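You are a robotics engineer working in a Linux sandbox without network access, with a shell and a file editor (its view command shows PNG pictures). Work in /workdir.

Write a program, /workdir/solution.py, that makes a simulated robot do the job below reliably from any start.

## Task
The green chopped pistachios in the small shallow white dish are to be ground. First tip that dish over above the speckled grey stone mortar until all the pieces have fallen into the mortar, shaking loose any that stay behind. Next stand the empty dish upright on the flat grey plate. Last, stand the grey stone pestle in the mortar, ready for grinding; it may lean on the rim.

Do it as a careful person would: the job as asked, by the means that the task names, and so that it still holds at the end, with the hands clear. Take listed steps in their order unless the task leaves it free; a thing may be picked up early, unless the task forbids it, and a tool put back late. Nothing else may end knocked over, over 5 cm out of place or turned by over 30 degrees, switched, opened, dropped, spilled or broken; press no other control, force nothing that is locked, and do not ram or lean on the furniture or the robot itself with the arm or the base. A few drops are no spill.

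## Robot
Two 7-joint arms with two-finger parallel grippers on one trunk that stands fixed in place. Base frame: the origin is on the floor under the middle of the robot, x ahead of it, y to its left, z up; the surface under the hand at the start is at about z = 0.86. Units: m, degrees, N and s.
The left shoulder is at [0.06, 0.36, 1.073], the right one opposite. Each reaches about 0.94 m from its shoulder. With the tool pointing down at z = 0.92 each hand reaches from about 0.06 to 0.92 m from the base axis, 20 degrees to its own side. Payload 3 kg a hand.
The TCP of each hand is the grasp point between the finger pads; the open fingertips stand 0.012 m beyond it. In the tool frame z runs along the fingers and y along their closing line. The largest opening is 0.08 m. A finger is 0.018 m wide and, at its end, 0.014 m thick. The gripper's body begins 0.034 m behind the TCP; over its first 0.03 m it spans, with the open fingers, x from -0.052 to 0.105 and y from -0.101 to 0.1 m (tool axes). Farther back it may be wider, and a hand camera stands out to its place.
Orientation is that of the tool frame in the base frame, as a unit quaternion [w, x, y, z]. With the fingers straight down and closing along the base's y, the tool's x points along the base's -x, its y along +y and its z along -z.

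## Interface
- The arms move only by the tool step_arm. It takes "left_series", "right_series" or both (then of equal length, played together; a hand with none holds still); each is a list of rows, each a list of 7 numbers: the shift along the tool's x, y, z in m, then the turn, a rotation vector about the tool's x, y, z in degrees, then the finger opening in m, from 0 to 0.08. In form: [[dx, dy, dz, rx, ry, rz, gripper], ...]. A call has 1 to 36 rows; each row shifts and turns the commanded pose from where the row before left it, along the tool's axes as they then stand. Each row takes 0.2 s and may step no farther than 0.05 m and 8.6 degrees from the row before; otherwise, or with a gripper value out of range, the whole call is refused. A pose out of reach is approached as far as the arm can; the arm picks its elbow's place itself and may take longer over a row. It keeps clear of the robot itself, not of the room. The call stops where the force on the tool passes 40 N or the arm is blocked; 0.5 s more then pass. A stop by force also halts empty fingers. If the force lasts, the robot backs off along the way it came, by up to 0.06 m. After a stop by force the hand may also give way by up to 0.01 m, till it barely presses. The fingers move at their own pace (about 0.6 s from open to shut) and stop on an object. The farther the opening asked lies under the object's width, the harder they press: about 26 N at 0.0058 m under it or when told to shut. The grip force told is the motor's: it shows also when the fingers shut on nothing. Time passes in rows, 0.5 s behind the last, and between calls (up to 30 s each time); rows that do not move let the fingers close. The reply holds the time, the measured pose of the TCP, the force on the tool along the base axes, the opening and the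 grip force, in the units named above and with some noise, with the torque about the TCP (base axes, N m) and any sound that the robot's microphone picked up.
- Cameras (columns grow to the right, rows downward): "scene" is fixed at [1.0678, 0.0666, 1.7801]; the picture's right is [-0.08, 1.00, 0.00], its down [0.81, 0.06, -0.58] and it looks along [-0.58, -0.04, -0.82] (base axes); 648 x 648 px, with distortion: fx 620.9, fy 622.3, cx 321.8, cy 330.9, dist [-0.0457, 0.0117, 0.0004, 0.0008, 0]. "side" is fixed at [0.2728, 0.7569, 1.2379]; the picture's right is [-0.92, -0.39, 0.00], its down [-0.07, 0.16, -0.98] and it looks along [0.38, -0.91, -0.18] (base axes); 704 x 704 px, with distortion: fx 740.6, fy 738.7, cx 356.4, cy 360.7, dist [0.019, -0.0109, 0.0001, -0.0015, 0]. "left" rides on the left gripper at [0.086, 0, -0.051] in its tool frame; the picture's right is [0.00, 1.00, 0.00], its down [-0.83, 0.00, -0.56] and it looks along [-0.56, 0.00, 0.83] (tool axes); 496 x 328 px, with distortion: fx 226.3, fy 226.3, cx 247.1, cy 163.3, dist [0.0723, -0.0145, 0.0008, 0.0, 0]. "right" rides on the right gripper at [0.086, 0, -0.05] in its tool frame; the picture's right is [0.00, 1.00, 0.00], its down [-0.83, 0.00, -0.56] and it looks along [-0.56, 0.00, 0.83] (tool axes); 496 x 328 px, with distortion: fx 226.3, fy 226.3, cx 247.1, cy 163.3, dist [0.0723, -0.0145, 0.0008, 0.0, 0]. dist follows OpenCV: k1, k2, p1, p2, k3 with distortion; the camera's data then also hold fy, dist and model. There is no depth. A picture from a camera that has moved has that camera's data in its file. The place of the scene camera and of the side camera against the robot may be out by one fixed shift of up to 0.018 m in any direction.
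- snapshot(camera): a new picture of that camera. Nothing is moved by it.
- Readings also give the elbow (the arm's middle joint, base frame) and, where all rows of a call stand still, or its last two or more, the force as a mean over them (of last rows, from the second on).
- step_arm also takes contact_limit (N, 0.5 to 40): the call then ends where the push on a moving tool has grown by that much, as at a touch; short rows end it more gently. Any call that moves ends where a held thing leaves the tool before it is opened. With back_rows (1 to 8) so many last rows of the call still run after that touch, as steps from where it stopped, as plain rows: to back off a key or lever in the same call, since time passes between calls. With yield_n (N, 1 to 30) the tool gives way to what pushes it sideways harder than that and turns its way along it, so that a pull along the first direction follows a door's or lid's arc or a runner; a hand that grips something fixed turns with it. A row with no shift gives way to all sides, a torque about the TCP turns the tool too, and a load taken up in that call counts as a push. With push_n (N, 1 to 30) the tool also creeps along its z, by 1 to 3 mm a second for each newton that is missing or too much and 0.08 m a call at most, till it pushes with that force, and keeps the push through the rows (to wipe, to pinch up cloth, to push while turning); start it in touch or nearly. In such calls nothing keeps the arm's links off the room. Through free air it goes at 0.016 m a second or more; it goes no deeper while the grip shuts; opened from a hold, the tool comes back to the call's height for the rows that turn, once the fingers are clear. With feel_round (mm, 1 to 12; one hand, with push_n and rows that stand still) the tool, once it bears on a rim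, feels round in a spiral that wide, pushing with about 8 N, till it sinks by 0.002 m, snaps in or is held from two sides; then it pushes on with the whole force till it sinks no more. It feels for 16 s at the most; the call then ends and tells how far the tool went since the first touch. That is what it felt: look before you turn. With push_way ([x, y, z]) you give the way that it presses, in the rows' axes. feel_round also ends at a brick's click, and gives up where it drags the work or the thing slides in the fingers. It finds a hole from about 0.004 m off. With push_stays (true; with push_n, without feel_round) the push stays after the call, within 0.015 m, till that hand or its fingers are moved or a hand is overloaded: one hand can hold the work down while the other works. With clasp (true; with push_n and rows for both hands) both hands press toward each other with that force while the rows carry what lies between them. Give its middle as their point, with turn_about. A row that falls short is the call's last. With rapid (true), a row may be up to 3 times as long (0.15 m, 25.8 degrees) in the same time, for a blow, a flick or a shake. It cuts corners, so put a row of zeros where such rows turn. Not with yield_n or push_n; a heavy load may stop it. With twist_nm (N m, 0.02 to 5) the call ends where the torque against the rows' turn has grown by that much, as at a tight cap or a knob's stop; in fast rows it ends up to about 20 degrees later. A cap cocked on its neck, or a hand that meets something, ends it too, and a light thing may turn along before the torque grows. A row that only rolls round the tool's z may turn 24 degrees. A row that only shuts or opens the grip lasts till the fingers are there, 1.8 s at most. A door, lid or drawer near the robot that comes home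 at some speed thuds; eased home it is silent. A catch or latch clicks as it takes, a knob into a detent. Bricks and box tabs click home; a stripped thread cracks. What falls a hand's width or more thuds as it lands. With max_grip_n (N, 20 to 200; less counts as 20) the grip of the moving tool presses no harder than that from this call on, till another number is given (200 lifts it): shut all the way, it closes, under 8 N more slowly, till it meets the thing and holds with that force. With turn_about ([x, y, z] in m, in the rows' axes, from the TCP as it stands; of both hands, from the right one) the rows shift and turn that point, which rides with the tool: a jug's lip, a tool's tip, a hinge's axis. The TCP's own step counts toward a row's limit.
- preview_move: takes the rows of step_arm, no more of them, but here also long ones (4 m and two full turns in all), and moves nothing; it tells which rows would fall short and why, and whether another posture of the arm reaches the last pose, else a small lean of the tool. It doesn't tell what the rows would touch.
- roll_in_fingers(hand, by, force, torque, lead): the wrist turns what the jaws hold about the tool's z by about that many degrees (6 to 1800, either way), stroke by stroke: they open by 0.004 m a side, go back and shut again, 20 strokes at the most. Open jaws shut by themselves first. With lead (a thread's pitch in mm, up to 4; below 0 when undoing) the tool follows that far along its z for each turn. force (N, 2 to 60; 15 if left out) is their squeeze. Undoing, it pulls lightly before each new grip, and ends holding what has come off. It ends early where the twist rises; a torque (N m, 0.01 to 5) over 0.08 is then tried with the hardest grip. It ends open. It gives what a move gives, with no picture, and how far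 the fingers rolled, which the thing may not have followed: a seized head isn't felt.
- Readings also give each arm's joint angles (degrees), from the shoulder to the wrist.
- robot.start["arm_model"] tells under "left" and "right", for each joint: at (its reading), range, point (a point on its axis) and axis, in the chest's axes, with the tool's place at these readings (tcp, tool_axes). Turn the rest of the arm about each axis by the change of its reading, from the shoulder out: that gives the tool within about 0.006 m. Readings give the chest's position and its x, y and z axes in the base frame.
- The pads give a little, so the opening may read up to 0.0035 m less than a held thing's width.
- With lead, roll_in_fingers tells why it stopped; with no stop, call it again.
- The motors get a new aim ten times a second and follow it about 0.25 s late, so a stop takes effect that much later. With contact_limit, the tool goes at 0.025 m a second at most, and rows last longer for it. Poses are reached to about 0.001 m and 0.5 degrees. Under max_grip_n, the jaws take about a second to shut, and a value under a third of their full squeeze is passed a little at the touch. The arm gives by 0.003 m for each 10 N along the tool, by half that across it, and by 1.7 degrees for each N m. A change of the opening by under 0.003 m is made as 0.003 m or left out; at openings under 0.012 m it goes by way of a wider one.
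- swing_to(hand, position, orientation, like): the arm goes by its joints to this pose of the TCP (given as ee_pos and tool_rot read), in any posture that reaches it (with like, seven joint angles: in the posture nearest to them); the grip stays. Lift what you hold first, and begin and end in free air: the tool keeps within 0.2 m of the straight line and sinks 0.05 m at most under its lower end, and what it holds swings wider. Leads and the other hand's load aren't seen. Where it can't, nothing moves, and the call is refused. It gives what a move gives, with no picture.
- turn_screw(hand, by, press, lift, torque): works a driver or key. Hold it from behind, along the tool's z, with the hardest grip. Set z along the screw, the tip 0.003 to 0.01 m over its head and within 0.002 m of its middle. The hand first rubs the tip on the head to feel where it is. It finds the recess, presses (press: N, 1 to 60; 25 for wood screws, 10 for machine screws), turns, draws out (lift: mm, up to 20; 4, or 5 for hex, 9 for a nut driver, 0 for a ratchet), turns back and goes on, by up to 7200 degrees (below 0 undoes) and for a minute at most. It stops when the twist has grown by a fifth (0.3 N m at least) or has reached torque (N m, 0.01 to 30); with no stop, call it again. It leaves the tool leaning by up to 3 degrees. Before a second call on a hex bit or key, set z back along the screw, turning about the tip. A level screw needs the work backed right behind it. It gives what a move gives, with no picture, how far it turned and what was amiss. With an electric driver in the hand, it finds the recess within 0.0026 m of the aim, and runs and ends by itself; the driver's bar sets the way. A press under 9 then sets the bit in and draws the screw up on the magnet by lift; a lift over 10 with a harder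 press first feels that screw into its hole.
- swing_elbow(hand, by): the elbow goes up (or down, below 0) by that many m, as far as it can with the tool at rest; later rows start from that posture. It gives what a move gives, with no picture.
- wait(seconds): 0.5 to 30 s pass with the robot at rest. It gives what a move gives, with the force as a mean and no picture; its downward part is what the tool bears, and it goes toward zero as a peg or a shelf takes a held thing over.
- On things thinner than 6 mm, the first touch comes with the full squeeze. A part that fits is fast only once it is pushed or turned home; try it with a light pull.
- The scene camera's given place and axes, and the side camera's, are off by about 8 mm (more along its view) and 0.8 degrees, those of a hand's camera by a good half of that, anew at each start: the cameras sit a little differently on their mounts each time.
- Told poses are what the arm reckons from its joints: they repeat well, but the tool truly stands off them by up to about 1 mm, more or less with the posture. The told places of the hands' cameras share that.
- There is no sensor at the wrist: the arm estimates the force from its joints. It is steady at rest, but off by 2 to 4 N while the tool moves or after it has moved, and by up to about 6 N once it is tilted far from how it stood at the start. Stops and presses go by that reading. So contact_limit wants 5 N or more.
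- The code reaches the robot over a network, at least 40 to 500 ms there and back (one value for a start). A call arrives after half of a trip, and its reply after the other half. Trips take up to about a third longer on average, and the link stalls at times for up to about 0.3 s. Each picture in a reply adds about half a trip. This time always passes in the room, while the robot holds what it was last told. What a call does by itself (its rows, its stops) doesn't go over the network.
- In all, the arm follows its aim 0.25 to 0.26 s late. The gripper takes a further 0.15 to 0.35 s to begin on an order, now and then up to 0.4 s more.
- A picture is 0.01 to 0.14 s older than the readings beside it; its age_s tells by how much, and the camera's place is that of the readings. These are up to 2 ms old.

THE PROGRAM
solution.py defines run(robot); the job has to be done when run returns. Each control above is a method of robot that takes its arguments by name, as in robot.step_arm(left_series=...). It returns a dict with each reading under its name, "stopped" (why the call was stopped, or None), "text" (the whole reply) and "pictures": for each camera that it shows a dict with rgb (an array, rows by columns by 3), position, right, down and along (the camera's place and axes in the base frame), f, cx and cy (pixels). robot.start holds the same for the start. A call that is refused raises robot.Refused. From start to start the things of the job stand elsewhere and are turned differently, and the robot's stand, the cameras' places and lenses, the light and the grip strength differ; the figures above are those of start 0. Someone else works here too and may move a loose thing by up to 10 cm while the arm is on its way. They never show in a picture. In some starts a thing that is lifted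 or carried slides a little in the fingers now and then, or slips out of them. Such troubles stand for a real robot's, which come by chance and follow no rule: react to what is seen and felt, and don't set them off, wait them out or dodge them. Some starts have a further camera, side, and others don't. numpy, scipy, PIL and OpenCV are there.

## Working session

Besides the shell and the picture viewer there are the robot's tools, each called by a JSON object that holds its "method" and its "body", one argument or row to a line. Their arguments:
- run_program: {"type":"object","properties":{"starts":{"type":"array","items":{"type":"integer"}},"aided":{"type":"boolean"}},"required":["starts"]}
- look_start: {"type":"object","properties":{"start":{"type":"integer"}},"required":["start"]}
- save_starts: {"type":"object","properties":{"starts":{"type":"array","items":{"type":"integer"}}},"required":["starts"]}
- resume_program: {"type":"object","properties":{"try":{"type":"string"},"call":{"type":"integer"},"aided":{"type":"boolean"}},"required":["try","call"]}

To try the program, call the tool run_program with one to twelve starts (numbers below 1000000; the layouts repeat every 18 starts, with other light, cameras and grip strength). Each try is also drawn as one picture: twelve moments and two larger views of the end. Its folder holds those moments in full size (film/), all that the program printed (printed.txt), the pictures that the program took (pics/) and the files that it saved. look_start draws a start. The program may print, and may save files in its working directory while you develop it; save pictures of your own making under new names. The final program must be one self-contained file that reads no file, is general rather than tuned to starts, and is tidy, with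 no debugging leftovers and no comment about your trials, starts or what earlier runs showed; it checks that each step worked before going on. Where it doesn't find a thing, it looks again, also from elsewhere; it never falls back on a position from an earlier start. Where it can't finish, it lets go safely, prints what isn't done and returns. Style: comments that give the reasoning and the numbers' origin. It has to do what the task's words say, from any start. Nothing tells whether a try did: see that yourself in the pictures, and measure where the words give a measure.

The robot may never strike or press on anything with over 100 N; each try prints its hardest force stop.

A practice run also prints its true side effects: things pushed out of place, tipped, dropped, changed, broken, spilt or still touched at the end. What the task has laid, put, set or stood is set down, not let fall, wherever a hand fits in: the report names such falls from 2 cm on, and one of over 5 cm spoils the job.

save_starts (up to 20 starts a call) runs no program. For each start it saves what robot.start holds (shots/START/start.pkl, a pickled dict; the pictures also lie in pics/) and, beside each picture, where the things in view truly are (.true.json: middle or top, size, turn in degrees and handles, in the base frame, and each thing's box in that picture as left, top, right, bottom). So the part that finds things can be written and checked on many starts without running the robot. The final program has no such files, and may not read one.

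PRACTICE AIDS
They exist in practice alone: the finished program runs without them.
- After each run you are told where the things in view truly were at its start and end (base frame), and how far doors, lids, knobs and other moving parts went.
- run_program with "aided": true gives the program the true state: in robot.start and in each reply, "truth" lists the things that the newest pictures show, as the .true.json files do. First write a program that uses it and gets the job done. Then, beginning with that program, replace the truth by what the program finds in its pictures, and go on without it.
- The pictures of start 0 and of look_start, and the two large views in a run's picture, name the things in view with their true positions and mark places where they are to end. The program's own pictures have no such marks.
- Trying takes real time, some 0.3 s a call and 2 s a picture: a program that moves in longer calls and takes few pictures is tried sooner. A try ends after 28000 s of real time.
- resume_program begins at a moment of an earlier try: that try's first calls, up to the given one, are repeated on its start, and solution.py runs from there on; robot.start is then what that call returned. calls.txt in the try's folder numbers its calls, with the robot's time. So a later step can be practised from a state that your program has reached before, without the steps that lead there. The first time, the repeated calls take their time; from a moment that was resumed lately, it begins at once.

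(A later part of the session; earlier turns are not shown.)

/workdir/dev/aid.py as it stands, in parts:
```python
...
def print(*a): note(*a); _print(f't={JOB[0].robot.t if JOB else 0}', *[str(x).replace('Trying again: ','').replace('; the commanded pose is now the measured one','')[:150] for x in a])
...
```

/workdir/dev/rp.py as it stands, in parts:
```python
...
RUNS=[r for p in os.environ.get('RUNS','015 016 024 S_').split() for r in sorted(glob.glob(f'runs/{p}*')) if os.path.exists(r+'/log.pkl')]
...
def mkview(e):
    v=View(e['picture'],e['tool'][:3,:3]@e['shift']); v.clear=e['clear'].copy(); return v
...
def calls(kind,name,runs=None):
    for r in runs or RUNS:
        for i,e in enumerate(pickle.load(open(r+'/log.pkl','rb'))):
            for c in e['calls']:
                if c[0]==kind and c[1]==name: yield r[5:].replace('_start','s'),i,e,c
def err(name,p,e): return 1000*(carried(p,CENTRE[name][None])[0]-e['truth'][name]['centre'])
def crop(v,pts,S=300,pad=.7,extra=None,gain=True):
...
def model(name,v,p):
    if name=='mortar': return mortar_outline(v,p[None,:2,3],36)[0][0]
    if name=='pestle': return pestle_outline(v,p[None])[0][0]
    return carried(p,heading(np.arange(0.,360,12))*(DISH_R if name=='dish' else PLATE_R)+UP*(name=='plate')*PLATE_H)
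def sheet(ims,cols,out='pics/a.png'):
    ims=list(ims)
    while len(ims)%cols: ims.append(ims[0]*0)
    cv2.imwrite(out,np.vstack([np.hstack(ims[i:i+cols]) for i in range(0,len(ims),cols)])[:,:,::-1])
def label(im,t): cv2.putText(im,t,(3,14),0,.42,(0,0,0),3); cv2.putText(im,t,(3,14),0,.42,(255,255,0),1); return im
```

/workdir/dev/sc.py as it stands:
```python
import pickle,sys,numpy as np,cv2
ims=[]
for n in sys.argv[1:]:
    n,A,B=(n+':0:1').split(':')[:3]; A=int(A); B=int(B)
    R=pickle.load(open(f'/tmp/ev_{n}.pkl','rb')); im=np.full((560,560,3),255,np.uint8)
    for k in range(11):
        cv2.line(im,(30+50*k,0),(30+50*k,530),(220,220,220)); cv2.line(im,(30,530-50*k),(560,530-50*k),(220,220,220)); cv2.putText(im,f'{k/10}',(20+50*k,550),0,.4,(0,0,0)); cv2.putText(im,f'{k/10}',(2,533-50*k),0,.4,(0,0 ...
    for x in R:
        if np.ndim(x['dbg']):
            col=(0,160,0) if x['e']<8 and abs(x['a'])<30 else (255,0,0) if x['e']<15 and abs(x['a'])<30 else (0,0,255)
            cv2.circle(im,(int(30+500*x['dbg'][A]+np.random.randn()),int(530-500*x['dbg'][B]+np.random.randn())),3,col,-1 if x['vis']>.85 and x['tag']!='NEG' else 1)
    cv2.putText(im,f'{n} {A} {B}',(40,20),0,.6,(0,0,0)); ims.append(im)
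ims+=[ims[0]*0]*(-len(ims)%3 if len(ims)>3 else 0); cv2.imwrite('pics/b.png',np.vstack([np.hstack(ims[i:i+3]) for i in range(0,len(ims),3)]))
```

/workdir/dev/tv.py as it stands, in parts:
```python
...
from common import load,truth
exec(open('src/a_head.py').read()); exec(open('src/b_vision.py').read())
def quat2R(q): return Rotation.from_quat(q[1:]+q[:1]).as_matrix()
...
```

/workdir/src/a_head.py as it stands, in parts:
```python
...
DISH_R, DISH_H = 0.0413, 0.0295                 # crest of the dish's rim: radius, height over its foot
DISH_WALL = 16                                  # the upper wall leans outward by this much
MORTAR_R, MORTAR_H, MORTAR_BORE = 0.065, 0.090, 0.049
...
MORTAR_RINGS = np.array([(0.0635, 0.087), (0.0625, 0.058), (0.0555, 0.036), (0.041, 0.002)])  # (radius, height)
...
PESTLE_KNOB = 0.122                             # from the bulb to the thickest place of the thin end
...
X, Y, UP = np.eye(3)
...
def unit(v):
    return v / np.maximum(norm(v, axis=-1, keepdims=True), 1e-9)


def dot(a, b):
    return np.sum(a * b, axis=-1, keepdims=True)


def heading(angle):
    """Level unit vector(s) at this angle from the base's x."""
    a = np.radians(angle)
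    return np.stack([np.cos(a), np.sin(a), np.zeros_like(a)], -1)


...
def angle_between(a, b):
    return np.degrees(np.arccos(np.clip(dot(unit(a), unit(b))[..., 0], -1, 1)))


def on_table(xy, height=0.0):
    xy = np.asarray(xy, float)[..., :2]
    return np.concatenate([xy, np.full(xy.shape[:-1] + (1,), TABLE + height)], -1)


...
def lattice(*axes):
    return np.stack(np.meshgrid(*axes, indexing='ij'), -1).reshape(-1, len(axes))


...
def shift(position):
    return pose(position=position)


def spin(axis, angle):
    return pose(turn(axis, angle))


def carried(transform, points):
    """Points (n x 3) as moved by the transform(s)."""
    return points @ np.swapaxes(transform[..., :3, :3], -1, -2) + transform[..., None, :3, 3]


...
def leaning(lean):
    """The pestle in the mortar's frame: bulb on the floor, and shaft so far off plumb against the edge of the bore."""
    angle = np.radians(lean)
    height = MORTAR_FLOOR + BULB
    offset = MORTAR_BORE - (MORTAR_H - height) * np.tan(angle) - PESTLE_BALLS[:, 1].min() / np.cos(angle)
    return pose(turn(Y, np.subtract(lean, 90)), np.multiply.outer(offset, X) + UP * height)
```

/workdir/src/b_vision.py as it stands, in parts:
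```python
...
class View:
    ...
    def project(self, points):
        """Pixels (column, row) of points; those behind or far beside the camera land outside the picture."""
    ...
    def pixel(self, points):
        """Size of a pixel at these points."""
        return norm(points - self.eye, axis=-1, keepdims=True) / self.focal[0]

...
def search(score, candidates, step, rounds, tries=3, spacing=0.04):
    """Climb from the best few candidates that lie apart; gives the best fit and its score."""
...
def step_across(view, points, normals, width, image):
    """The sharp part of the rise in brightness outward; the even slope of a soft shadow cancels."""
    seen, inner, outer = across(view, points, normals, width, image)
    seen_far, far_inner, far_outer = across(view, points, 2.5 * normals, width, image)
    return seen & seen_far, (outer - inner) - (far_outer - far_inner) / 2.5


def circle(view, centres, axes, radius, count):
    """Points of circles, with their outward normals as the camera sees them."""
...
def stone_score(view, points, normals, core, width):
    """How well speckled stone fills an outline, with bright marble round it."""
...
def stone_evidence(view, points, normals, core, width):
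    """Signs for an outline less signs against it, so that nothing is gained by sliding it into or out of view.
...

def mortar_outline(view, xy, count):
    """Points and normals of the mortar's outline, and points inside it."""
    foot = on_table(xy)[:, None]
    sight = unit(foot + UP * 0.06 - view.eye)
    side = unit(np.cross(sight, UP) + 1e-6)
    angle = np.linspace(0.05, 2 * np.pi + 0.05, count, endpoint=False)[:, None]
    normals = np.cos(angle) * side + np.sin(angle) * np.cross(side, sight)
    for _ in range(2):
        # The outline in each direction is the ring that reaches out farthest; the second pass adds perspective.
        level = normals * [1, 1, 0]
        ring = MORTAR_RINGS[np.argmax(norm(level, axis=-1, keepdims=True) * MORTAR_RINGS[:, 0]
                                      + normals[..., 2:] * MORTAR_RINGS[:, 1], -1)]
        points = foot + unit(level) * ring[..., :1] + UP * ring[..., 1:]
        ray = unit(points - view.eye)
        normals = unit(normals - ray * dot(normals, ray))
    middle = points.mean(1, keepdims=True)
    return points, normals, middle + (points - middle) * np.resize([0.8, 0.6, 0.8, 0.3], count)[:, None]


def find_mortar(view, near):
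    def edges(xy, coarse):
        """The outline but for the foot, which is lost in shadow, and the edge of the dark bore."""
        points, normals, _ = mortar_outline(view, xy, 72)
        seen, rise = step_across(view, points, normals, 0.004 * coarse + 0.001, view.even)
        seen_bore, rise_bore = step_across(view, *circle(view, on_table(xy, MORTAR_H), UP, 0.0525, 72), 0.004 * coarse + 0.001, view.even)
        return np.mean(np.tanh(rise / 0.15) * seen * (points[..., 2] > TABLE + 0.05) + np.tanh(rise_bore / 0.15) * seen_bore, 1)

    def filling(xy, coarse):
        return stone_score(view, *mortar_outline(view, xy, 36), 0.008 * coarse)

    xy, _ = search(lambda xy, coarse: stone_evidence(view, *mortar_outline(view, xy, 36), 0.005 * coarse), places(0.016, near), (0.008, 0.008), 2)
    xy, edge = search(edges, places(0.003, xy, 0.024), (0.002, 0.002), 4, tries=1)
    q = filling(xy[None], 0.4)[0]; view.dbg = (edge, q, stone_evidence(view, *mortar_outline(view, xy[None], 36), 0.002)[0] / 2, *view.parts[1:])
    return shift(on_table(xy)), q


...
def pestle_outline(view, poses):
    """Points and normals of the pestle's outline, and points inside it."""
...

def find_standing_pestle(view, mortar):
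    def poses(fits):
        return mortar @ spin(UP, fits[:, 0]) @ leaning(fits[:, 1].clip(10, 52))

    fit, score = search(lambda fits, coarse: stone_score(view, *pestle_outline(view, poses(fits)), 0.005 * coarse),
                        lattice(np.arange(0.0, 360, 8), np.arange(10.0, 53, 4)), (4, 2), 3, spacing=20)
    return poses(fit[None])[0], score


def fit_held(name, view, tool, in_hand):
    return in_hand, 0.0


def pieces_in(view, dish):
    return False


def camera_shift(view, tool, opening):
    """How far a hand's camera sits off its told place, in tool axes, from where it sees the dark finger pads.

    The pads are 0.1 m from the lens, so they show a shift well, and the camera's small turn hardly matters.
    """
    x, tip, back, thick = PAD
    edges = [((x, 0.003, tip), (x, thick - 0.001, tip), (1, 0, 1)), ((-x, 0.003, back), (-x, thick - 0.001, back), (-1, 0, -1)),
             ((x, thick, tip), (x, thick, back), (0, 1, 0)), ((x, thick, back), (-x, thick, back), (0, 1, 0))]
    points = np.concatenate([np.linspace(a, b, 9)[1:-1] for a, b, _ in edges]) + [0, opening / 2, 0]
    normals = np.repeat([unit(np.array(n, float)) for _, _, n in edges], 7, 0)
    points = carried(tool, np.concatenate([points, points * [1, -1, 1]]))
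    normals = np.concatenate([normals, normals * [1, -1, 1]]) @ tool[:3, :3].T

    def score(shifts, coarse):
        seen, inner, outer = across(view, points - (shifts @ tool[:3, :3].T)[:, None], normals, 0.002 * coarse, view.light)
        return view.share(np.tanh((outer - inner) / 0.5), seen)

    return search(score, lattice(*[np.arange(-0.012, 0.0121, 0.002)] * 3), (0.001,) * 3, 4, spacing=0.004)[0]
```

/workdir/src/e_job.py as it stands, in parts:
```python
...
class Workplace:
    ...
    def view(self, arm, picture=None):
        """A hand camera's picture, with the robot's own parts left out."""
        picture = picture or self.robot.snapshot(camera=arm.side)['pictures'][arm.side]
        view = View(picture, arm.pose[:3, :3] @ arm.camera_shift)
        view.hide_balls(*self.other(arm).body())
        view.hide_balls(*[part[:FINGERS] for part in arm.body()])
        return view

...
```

View /workdir/pics/b.png

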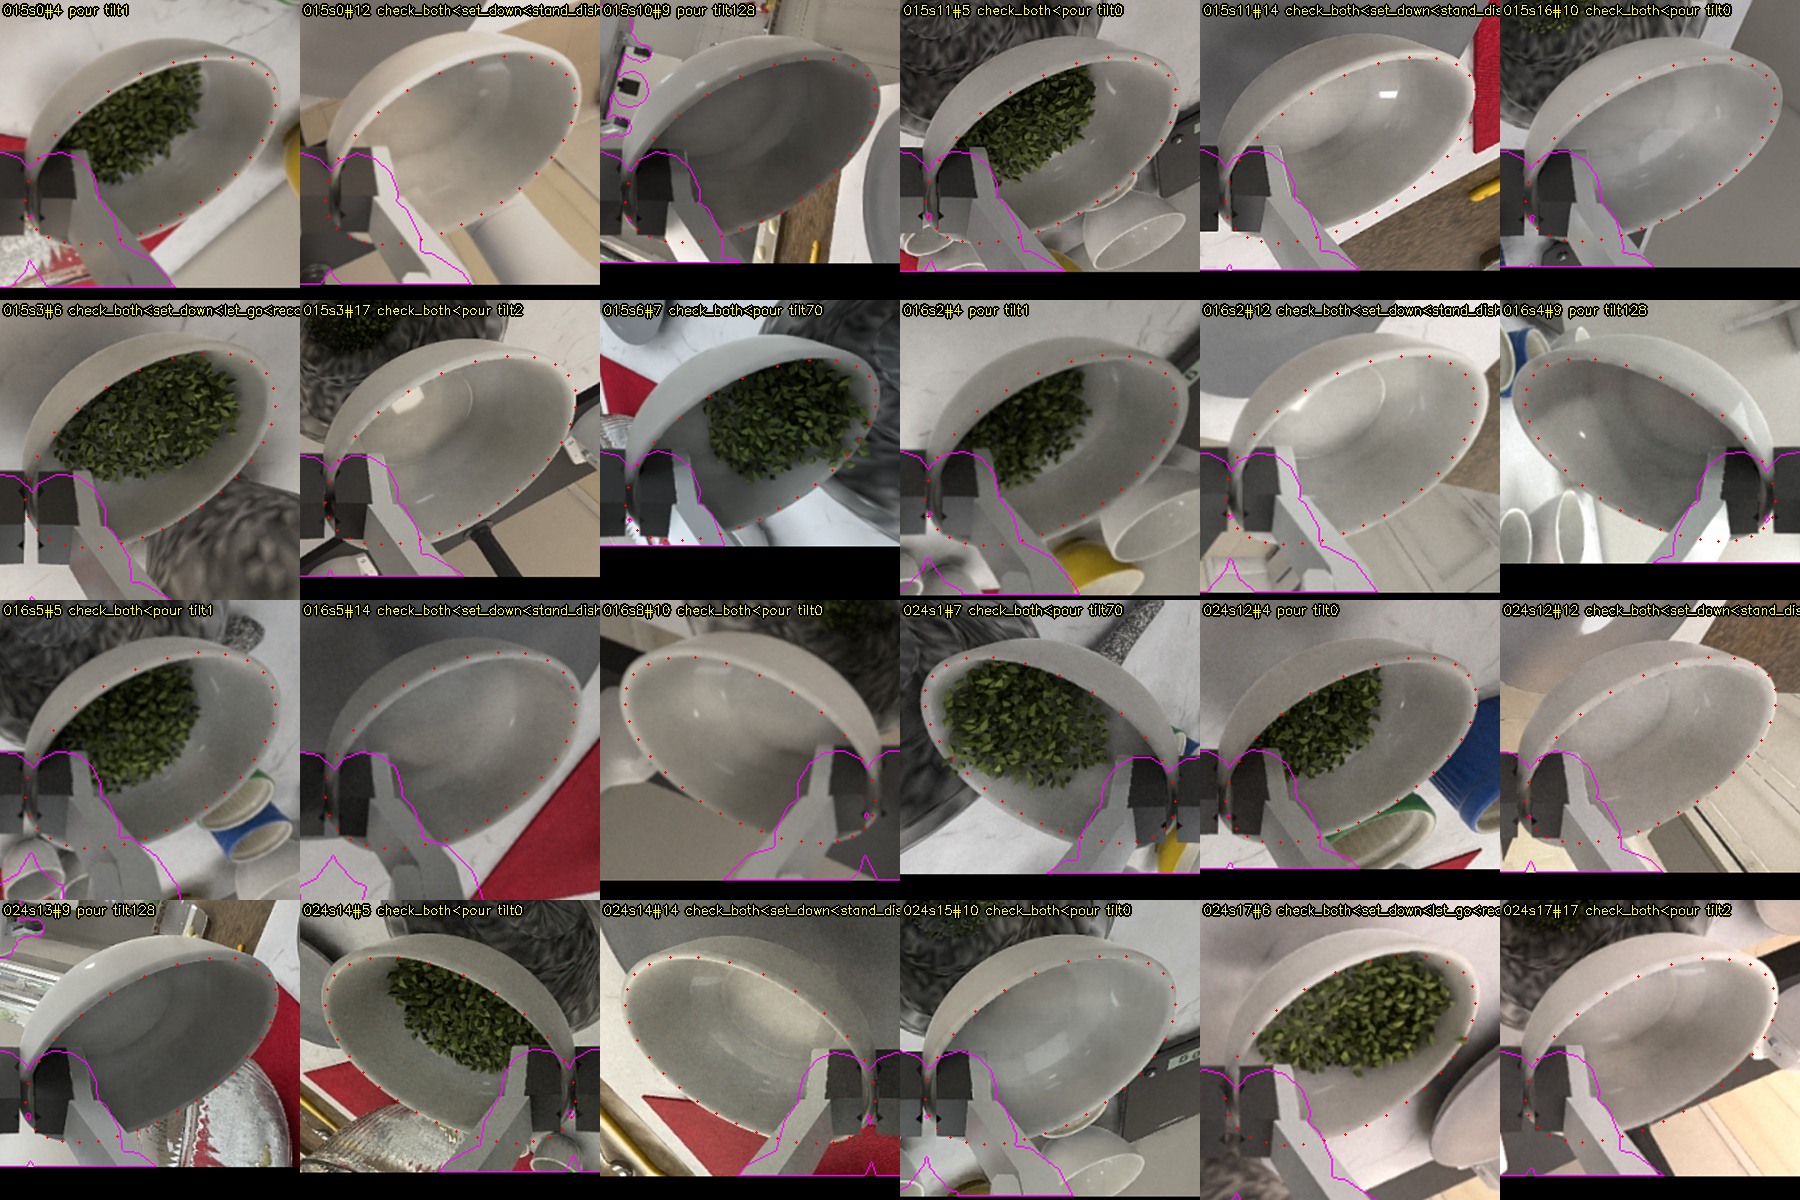

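View /workdir/pics/a.png

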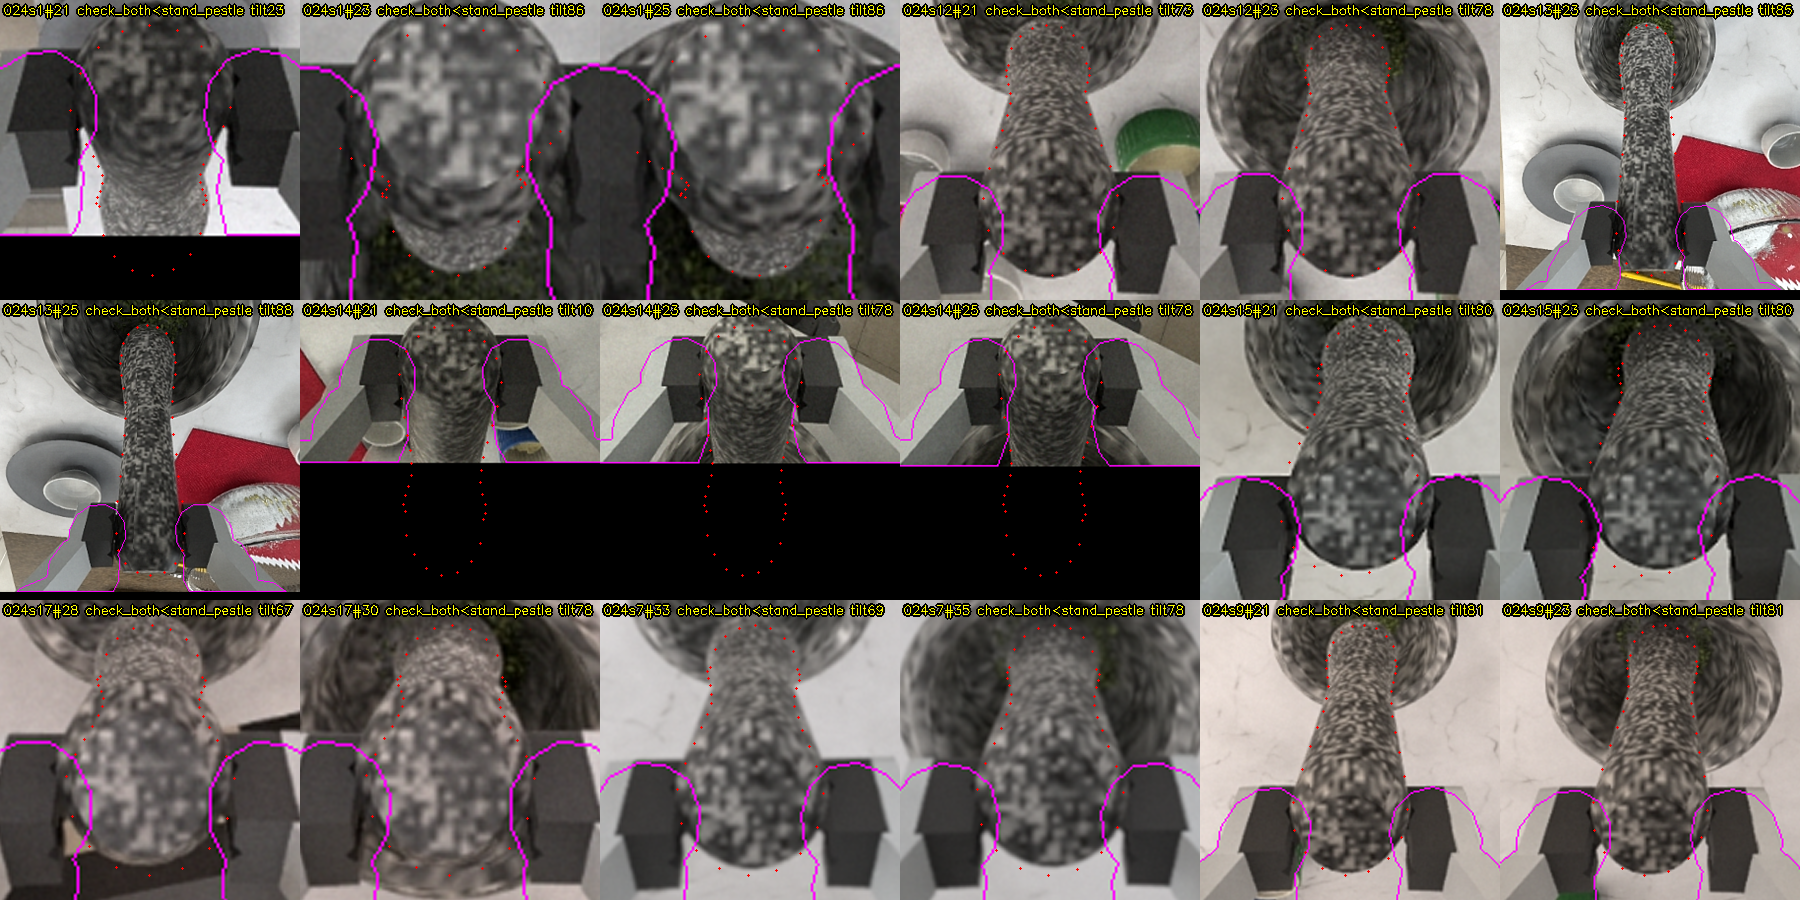

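```bash
cd /workdir
python3 - <<'E'
s=open('src/b_vision.py').read()
a=s.index('def mortar_outline('); b=s.index('def find_mortar(')
s=s[:a]+'''def round_outline(view, poses, rings, count):
    """Points and normals of the outline of a round thing, given as rings (radius, height), and points inside it."""
    origin, axis = poses[:, None, :3, 3], poses[:, None, :3, 2]
    sight = unit(origin + axis * rings[:, 1].mean() - view.eye)
    side = unit(np.cross(sight, axis) + 1e-6)
    angle = np.linspace(0.05, 2 * np.pi + 0.05, count, endpoint=False)[:, None]
    normals = np.cos(angle) * side + np.sin(angle) * np.cross(side, sight)
    for _ in range(2):
        # The outline in each direction is the ring that reaches out farthest; the second pass adds perspective.
        radial = normals - axis * dot(normals, axis)
        ring = rings[np.argmax(norm(radial, axis=-1, keepdims=True) * rings[:, 0] + dot(normals, axis) * rings[:, 1], -1)]
        points = origin + unit(radial) * ring[..., :1] + axis * ring[..., 1:]
        ray = unit(points - view.eye)
        normals = unit(normals - ray * dot(normals, ray))
    middle = points.mean(1, keepdims=True)
    return points, normals, middle + (points - middle) * np.resize([0.8, 0.6, 0.8, 0.3], count)[:, None]


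def mortar_outline(view, xy, count):
    return round_outline(view, shift(on_table(xy)), MORTAR_RINGS, count)


'''+s[b:]
a=s.index('def find_standing_pestle('); b=s.index('def camera_shift(')
s=s[:a]+'''def find_standing_pestle(view, mortar):
    def poses(fits):
        return mortar @ spin(UP, fits[:, 0]) @ leaning(fits[:, 1].clip(10, 52))

    fit, score = search(lambda fits, coarse: stone_evidence(view, *pestle_outline(view, poses(fits)), 0.003 * coarse),
                        lattice(np.arange(0.0, 360, 8), np.arange(10.0, 53, 4)), (4, 2), 3, spacing=20)
    q = stone_score(view, *pestle_outline(view, poses(fit[None])), 0.002)[0]; view.dbg = (score / 2, q, *view.parts)
    return poses(fit[None])[0], q / 0.7


def fit_held_dish(view, tool, as_taken):
    """The dish may have slid along or across the pads, or tilted about the pinch."""
    def poses(fits):
        return shift(fits[:, :2] @ [X, UP]) @ spin(X, fits[:, 2]) @ spin(Y, fits[:, 3]) @ as_taken

    def edges(fits, coarse):
        """The outline, against any background, and the rim's edge over the darker inside."""
        placed, width = tool @ poses(fits), 0.001 * coarse + 0.0006
        seen, rise = step_across(view, *round_outline(view, placed, DISH_RINGS, 60)[:2], width, view.light)
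        outline = np.mean(np.tanh(np.abs(rise) / 0.06) * seen, 1)
        seen, rise = step_across(view, *circle(view, placed[:, :3, 3], placed[:, :3, 2], RR, 60), width, view.light)
        return outline + np.mean(np.tanh(rise / 0.06) * seen, 1) - RW * np.abs(fits[:, 2:]).sum(1)

    guesses = lattice(np.linspace(-0.006, 0.006, 7), np.linspace(-0.004, 0.012, 11), [-4, 0, 4], [-8, -4, 0, 4, 8])
    fit, score = search(edges, guesses, (0.001, 0.001, 2, 2), 3, spacing=0.002)
    view.dbg = fit
    return poses(fit[None])[0], score


def fit_held_pestle(view, tool, as_taken):
    """The pestle may have swung in the pinch more or less than planned, or slid along itself."""
    def poses(fits):
        return as_taken @ shift(X * PESTLE_KNOB) @ spin(Y, -fits[:, 0]) @ shift(np.outer(-PESTLE_KNOB - fits[:, 1], X))

    def evidence(fits, coarse):
        return stone_evidence(view, *pestle_outline(view, tool @ poses(fits)), 0.002 * coarse)

    fit, score = search(evidence, lattice(np.arange(-66.0, 34, 2), np.linspace(-0.004, 0.008, 4)), (1, 0.002), 2, spacing=5)
    q = stone_score(view, *pestle_outline(view, tool @ poses(fit[None])), 0.002)[0]; view.dbg = (*fit, score, q)
    return poses(fit[None])[0], q / 0.7


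def pieces_in(view, dish):
    """Whether pistachio colour shows through the dish's rim."""
    opening = np.zeros_like(view.clear)
    rim = carried(dish, heading(np.arange(0.0, 360, 10)) * (DISH_R - 0.002))
    cv2.fillConvexPoly(opening, cv2.convexHull(np.round(view.project(rim)).astype(np.int32)), 1)
    view.dbg = np.sum(view.green * opening * view.clear) * view.pixel(dish[:3, 3])[0] ** 2 * 1e6
    return view.dbg > 1


'''+s[b:]
open('src/b_vision.py','w').write(s)
s=open('src/a_head.py').read()
s=s.replace("DISH_WALL = 16 ","DISH_RINGS = np.array([(0.0420, 0.0), (0.0425, -0.001), (0.0405, -0.0095), (0.0355, -0.0185), (0.025, -0.0295)])\nDISH_WALL = 16 ")
open('src/a_head.py','w').write(s)
E
cat > dev/eh.py <<'E'
exec(open('dev/rp.py').read())
from multiprocessing import Pool
name=sys.argv[1]
def one(r):
    out=[]
    for r,i,e,c in calls('held',name,[r]):
        v=mkview(e); v.needed=.5; t=time.process_time(); p,q={'dish':fit_held_dish,'pestle':fit_held_pestle}[name](v,e['tool'],c[3]['as_taken']); t=time.process_time()-t
        d=e['tool'][:3,:3].T@err(name,e['tool']@p,e); pin=-DISH_R*X[None]
        x=dict(r=r,i=i,q=q,d=d,e=norm(d),t=t,dbg=np.round(v.dbg,3),slide=1000*(carried(p,pin)-carried(c[3]['as_taken'],pin))[0,2],true=1000*(c[4][0]-c[3]['as_taken'])[2,3],ang=angle_between(p[:3,0 if name=='pestle' else 2],c[4][0][:3,0 if name=='pestle' else 2]))
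        if len(sys.argv)>2 and eval(sys.argv[2],globals(),x):
            P=round_outline(v,(e['tool']@p)[None],DISH_RINGS,40)[0][0] if name=='dish' else model(name,v,e['tool']@c[4][0])
            x['im']=label(crop(v,model(name,v,e['tool']@p),extra=P,pad=.6),f"{r}#{i} q{q:.2f} {np.round(d)} a{x['ang']:.0f}")
        out.append(x)
    return out
with Pool(2) as P: R=sum(P.map(one,RUNS,1),[])
pc=lambda a:np.round(np.percentile(a,[0,5,50,95,100],axis=0).T,2).tolist()
print(len(R),'q',pc([x['q'] for x in R]),'d',pc([x['d'] for x in R]),'ang',pc([x['ang'] for x in R]),'slide-true',pc([x['slide']-x['true'] for x in R]),'cpu',max(x['t'] for x in R))
if os.environ.get('V'):
    for r in sorted({x['r'] for x in R}): print(r,' '.join(f"{x['slide']:.1f}/{x['true']:.1f}" if name=='dish' else f"{x['ang']:.0f}/q{x['q']:.2f}" for x in R if x['r']==r))
ims=[x['im'] for x in R if 'im' in x]
if ims: print(len(ims),'shown'); sheet(ims[:24],6)
E
export OMP_NUM_THREADS=1 KW=9 RUNS="015 016 024"; for R in .0395,.005,0 .040,.005,0 .039,.005,0  .0395,.015,0; do export R; python3 dev/eh.py dish; done; V=1 python3 dev/eh.py dish "e>3 or q<.6";  RUNS=024 V=1 python3 dev/eh.py pestle
```

```text
132 q [0.81, 1.03, 1.17, 1.3, 1.35] d [[-2.55, -1.94, -0.19, 2.54, 4.69], [-3.53, -1.9, 1.12, 2.06, 3.33], [-2.4, -0.81, 1.3, 3.0, 4.92]] ang [0.0, 0.48, 1.52, 3.15, 3.63] slide-true [-2.7, -0.85, 1.74, 4.25, 6.09] cpu 0.5446884189999999
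132 q [0.85, 1.02, 1.16, 1.29, 1.36] d [[-3.08, -2.28, -0.42, 2.32, 4.41], [-3.53, -1.77, 0.94, 2.1, 2.89], [-2.19, -1.03, 1.31, 3.26, 4.13]] ang [0.0, 0.48, 1.44, 3.14, 4.25] slide-true [-3.42, -1.33, 1.64, 4.13, 6.54] cpu 0.44147307899999966
132 q [0.9, 1.02, 1.17, 1.29, 1.36] d [[-3.08, -1.84, 0.12, 2.71, 4.47], [-3.53, -2.26, 1.17, 2.24, 3.33], [-2.7, -0.82, 1.18, 3.01, 5.16]] ang [0.0, 0.48, 1.75, 3.53, 5.86] slide-true [-3.0, -1.1, 1.87, 4.34, 8.29] cpu 0.42412945899999954
132 q [0.8, 1.0, 1.14, 1.29, 1.33] d [[-2.4, -1.77, 0.01, 2.55, 4.69], [-3.53, -1.83, 1.07, 2.05, 3.33], [-2.15, -0.89, 1.09, 3.16, 4.92]] ang [0.0, 0.0, 1.39, 2.77, 3.53] slide-true [-2.15, -0.79, 1.56, 3.99, 6.09] cpu 0.45145092100000017
132 q [0.8, 1.0, 1.14, 1.29, 1.33] d [[-2.4, -1.77, 0.01, 2.55, 4.69], [-3.53, -1.83, 1.07, 2.05, 3.33], [-2.15, -0.89, 1.09, 3.16, 4.92]] ang [0.0, 0.0, 1.39, 2.77, 3.53] slide-true [-2.15, -0.79, 1.56, 3.99, 6.09] cpu 0.4359532210000019
015s0 2.0/-0.0 1.6/0.9 1.3/0.5 4.2/0.3 2.2/0.7 1.0/1.1 1.4/1.6
015s10 1.6/-0.2 2.7/0.9 3.9/0.9 1.6/1.0 2.4/-0.2 2.9/1.2 1.1/0.3
015s11 4.7/-0.6 1.7/0.1 0.1/-0.3 0.8/-0.8 2.3/0.4 2.7/0.2 1.1/-0.3
015s16 -0.3/-0.5 1.2/0.6 0.6/0.9 -0.8/1.4 1.9/0.2 -1.3/-0.5 0.1/0.2
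015s3 13.0/8.7 8.4/8.8 9.9/9.1 2.2/0.8 3.5/1.4 1.7/0.8 0.3/-0.1 2.5/0.8 8.1/6.6 9.8/6.3
015s6 2.2/0.7 2.5/1.5 1.2/0.1 0.2/-0.2 3.4/0.6 0.1/-0.4 2.3/0.7
016s2 -1.8/-0.0 1.3/0.2 -0.5/0.0 1.8/-0.5 1.1/0.8 -1.0/0.7 -0.9/0.7
016s4 2.7/-0.4 0.3/-0.0 2.4/0.5 4.3/0.9 1.3/-0.3 0.9/0.0 1.7/0.4
016s5 0.6/1.3 0.7/0.7 0.6/0.9 1.8/0.3 1.4/1.6 3.7/1.3 3.1/1.1
016s8 3.9/-0.6 3.5/0.4 6.1/-0.0 0.5/-0.4 3.5/0.2 2.4/0.6 2.5/0.4
024s1 3.9/-0.1 4.2/1.6 1.8/1.8 3.4/2.3 10.8/11.8 12.6/12.7 12.3/12.5
024s12 3.5/-0.4 1.1/-1.9 -1.3/-1.1 1.0/-0.5 2.7/0.4 2.1/-0.1 2.9/0.8
024s13 -0.5/0.1 1.1/0.9 0.8/0.5 1.7/-0.1 2.2/-0.1 1.3/-0.1 0.6/0.2
024s14 1.6/0.1 2.7/-0.3 0.6/0.7 2.6/0.6 1.9/0.0 1.1/-0.2 1.4/0.7
024s15 1.4/0.8 2.2/0.6 3.3/1.1 1.2/2.1 3.5/0.8 1.8/1.5 0.8/1.2
024s17 9.7/7.7 12.8/7.5 12.0/8.6 1.4/-0.0 3.5/0.1 5.1/1.3 1.9/0.6 4.1/0.7 3.3/0.7 5.0/0.9
024s7 4.9/0.9 3.3/1.7 1.8/1.7 3.3/1.2 3.5/1.6 1.7/1.5 5.6/4.1
024s9 3.2/0.3 4.2/0.7 3.2/0.2 2.9/1.1 3.7/0.4 3.0/1.0 3.8/0.7
30 shown
18 q [0.24, 0.29, 0.62, 0.93, 1.01] d [[-52.19, -34.65, -9.78, 17.56, 28.44], [-0.35, -0.34, 0.37, 2.51, 2.82], [-26.72, -26.7, -3.26, 21.99, 24.94]] ang [0.16, 1.94, 15.7, 35.33, 44.49] slide-true [-73.5, -56.4, -13.46, 23.56, 41.16] cpu 0.06486551499999998
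024s1 12/q0.92 2/q0.46 4/q0.46
024s12 8/q0.84 17/q0.30
024s13 27/q0.59 28/q0.77
024s14 34/q0.65 19/q0.34 22/q0.47
024s15 25/q0.57 29/q0.65
024s17 0/q0.68 4/q0.24
024s7 9/q1.01 9/q0.40
024s9 14/q0.75 44/q0.69
```

```bash
cd /workdir && export OMP_NUM_THREADS=1 KW=9 RUNS="016_start8 024_start9" R=.0395,.015,0; sed -i 's/pad=.6),f"{r}#{i} q/pad=.62,S=480),f"{r}#{i} q/; s/sheet(ims\[:24\],6)/sheet(ims[:12],4)/' dev/eh.py; python3 dev/eh.py dish "i!=10"
```

```text
14 q [0.8, 0.97, 1.21, 1.3, 1.31] d [[-1.64, -1.42, -0.83, 1.38, 2.14], [-2.44, -2.34, -0.24, 1.48, 1.72], [0.26, 0.43, 2.3, 3.55, 4.18]] ang [0.5, 0.82, 1.5, 2.84, 3.15] slide-true [0.89, 1.46, 2.99, 5.04, 6.09] cpu 0.37741096499999993
12 shown
```

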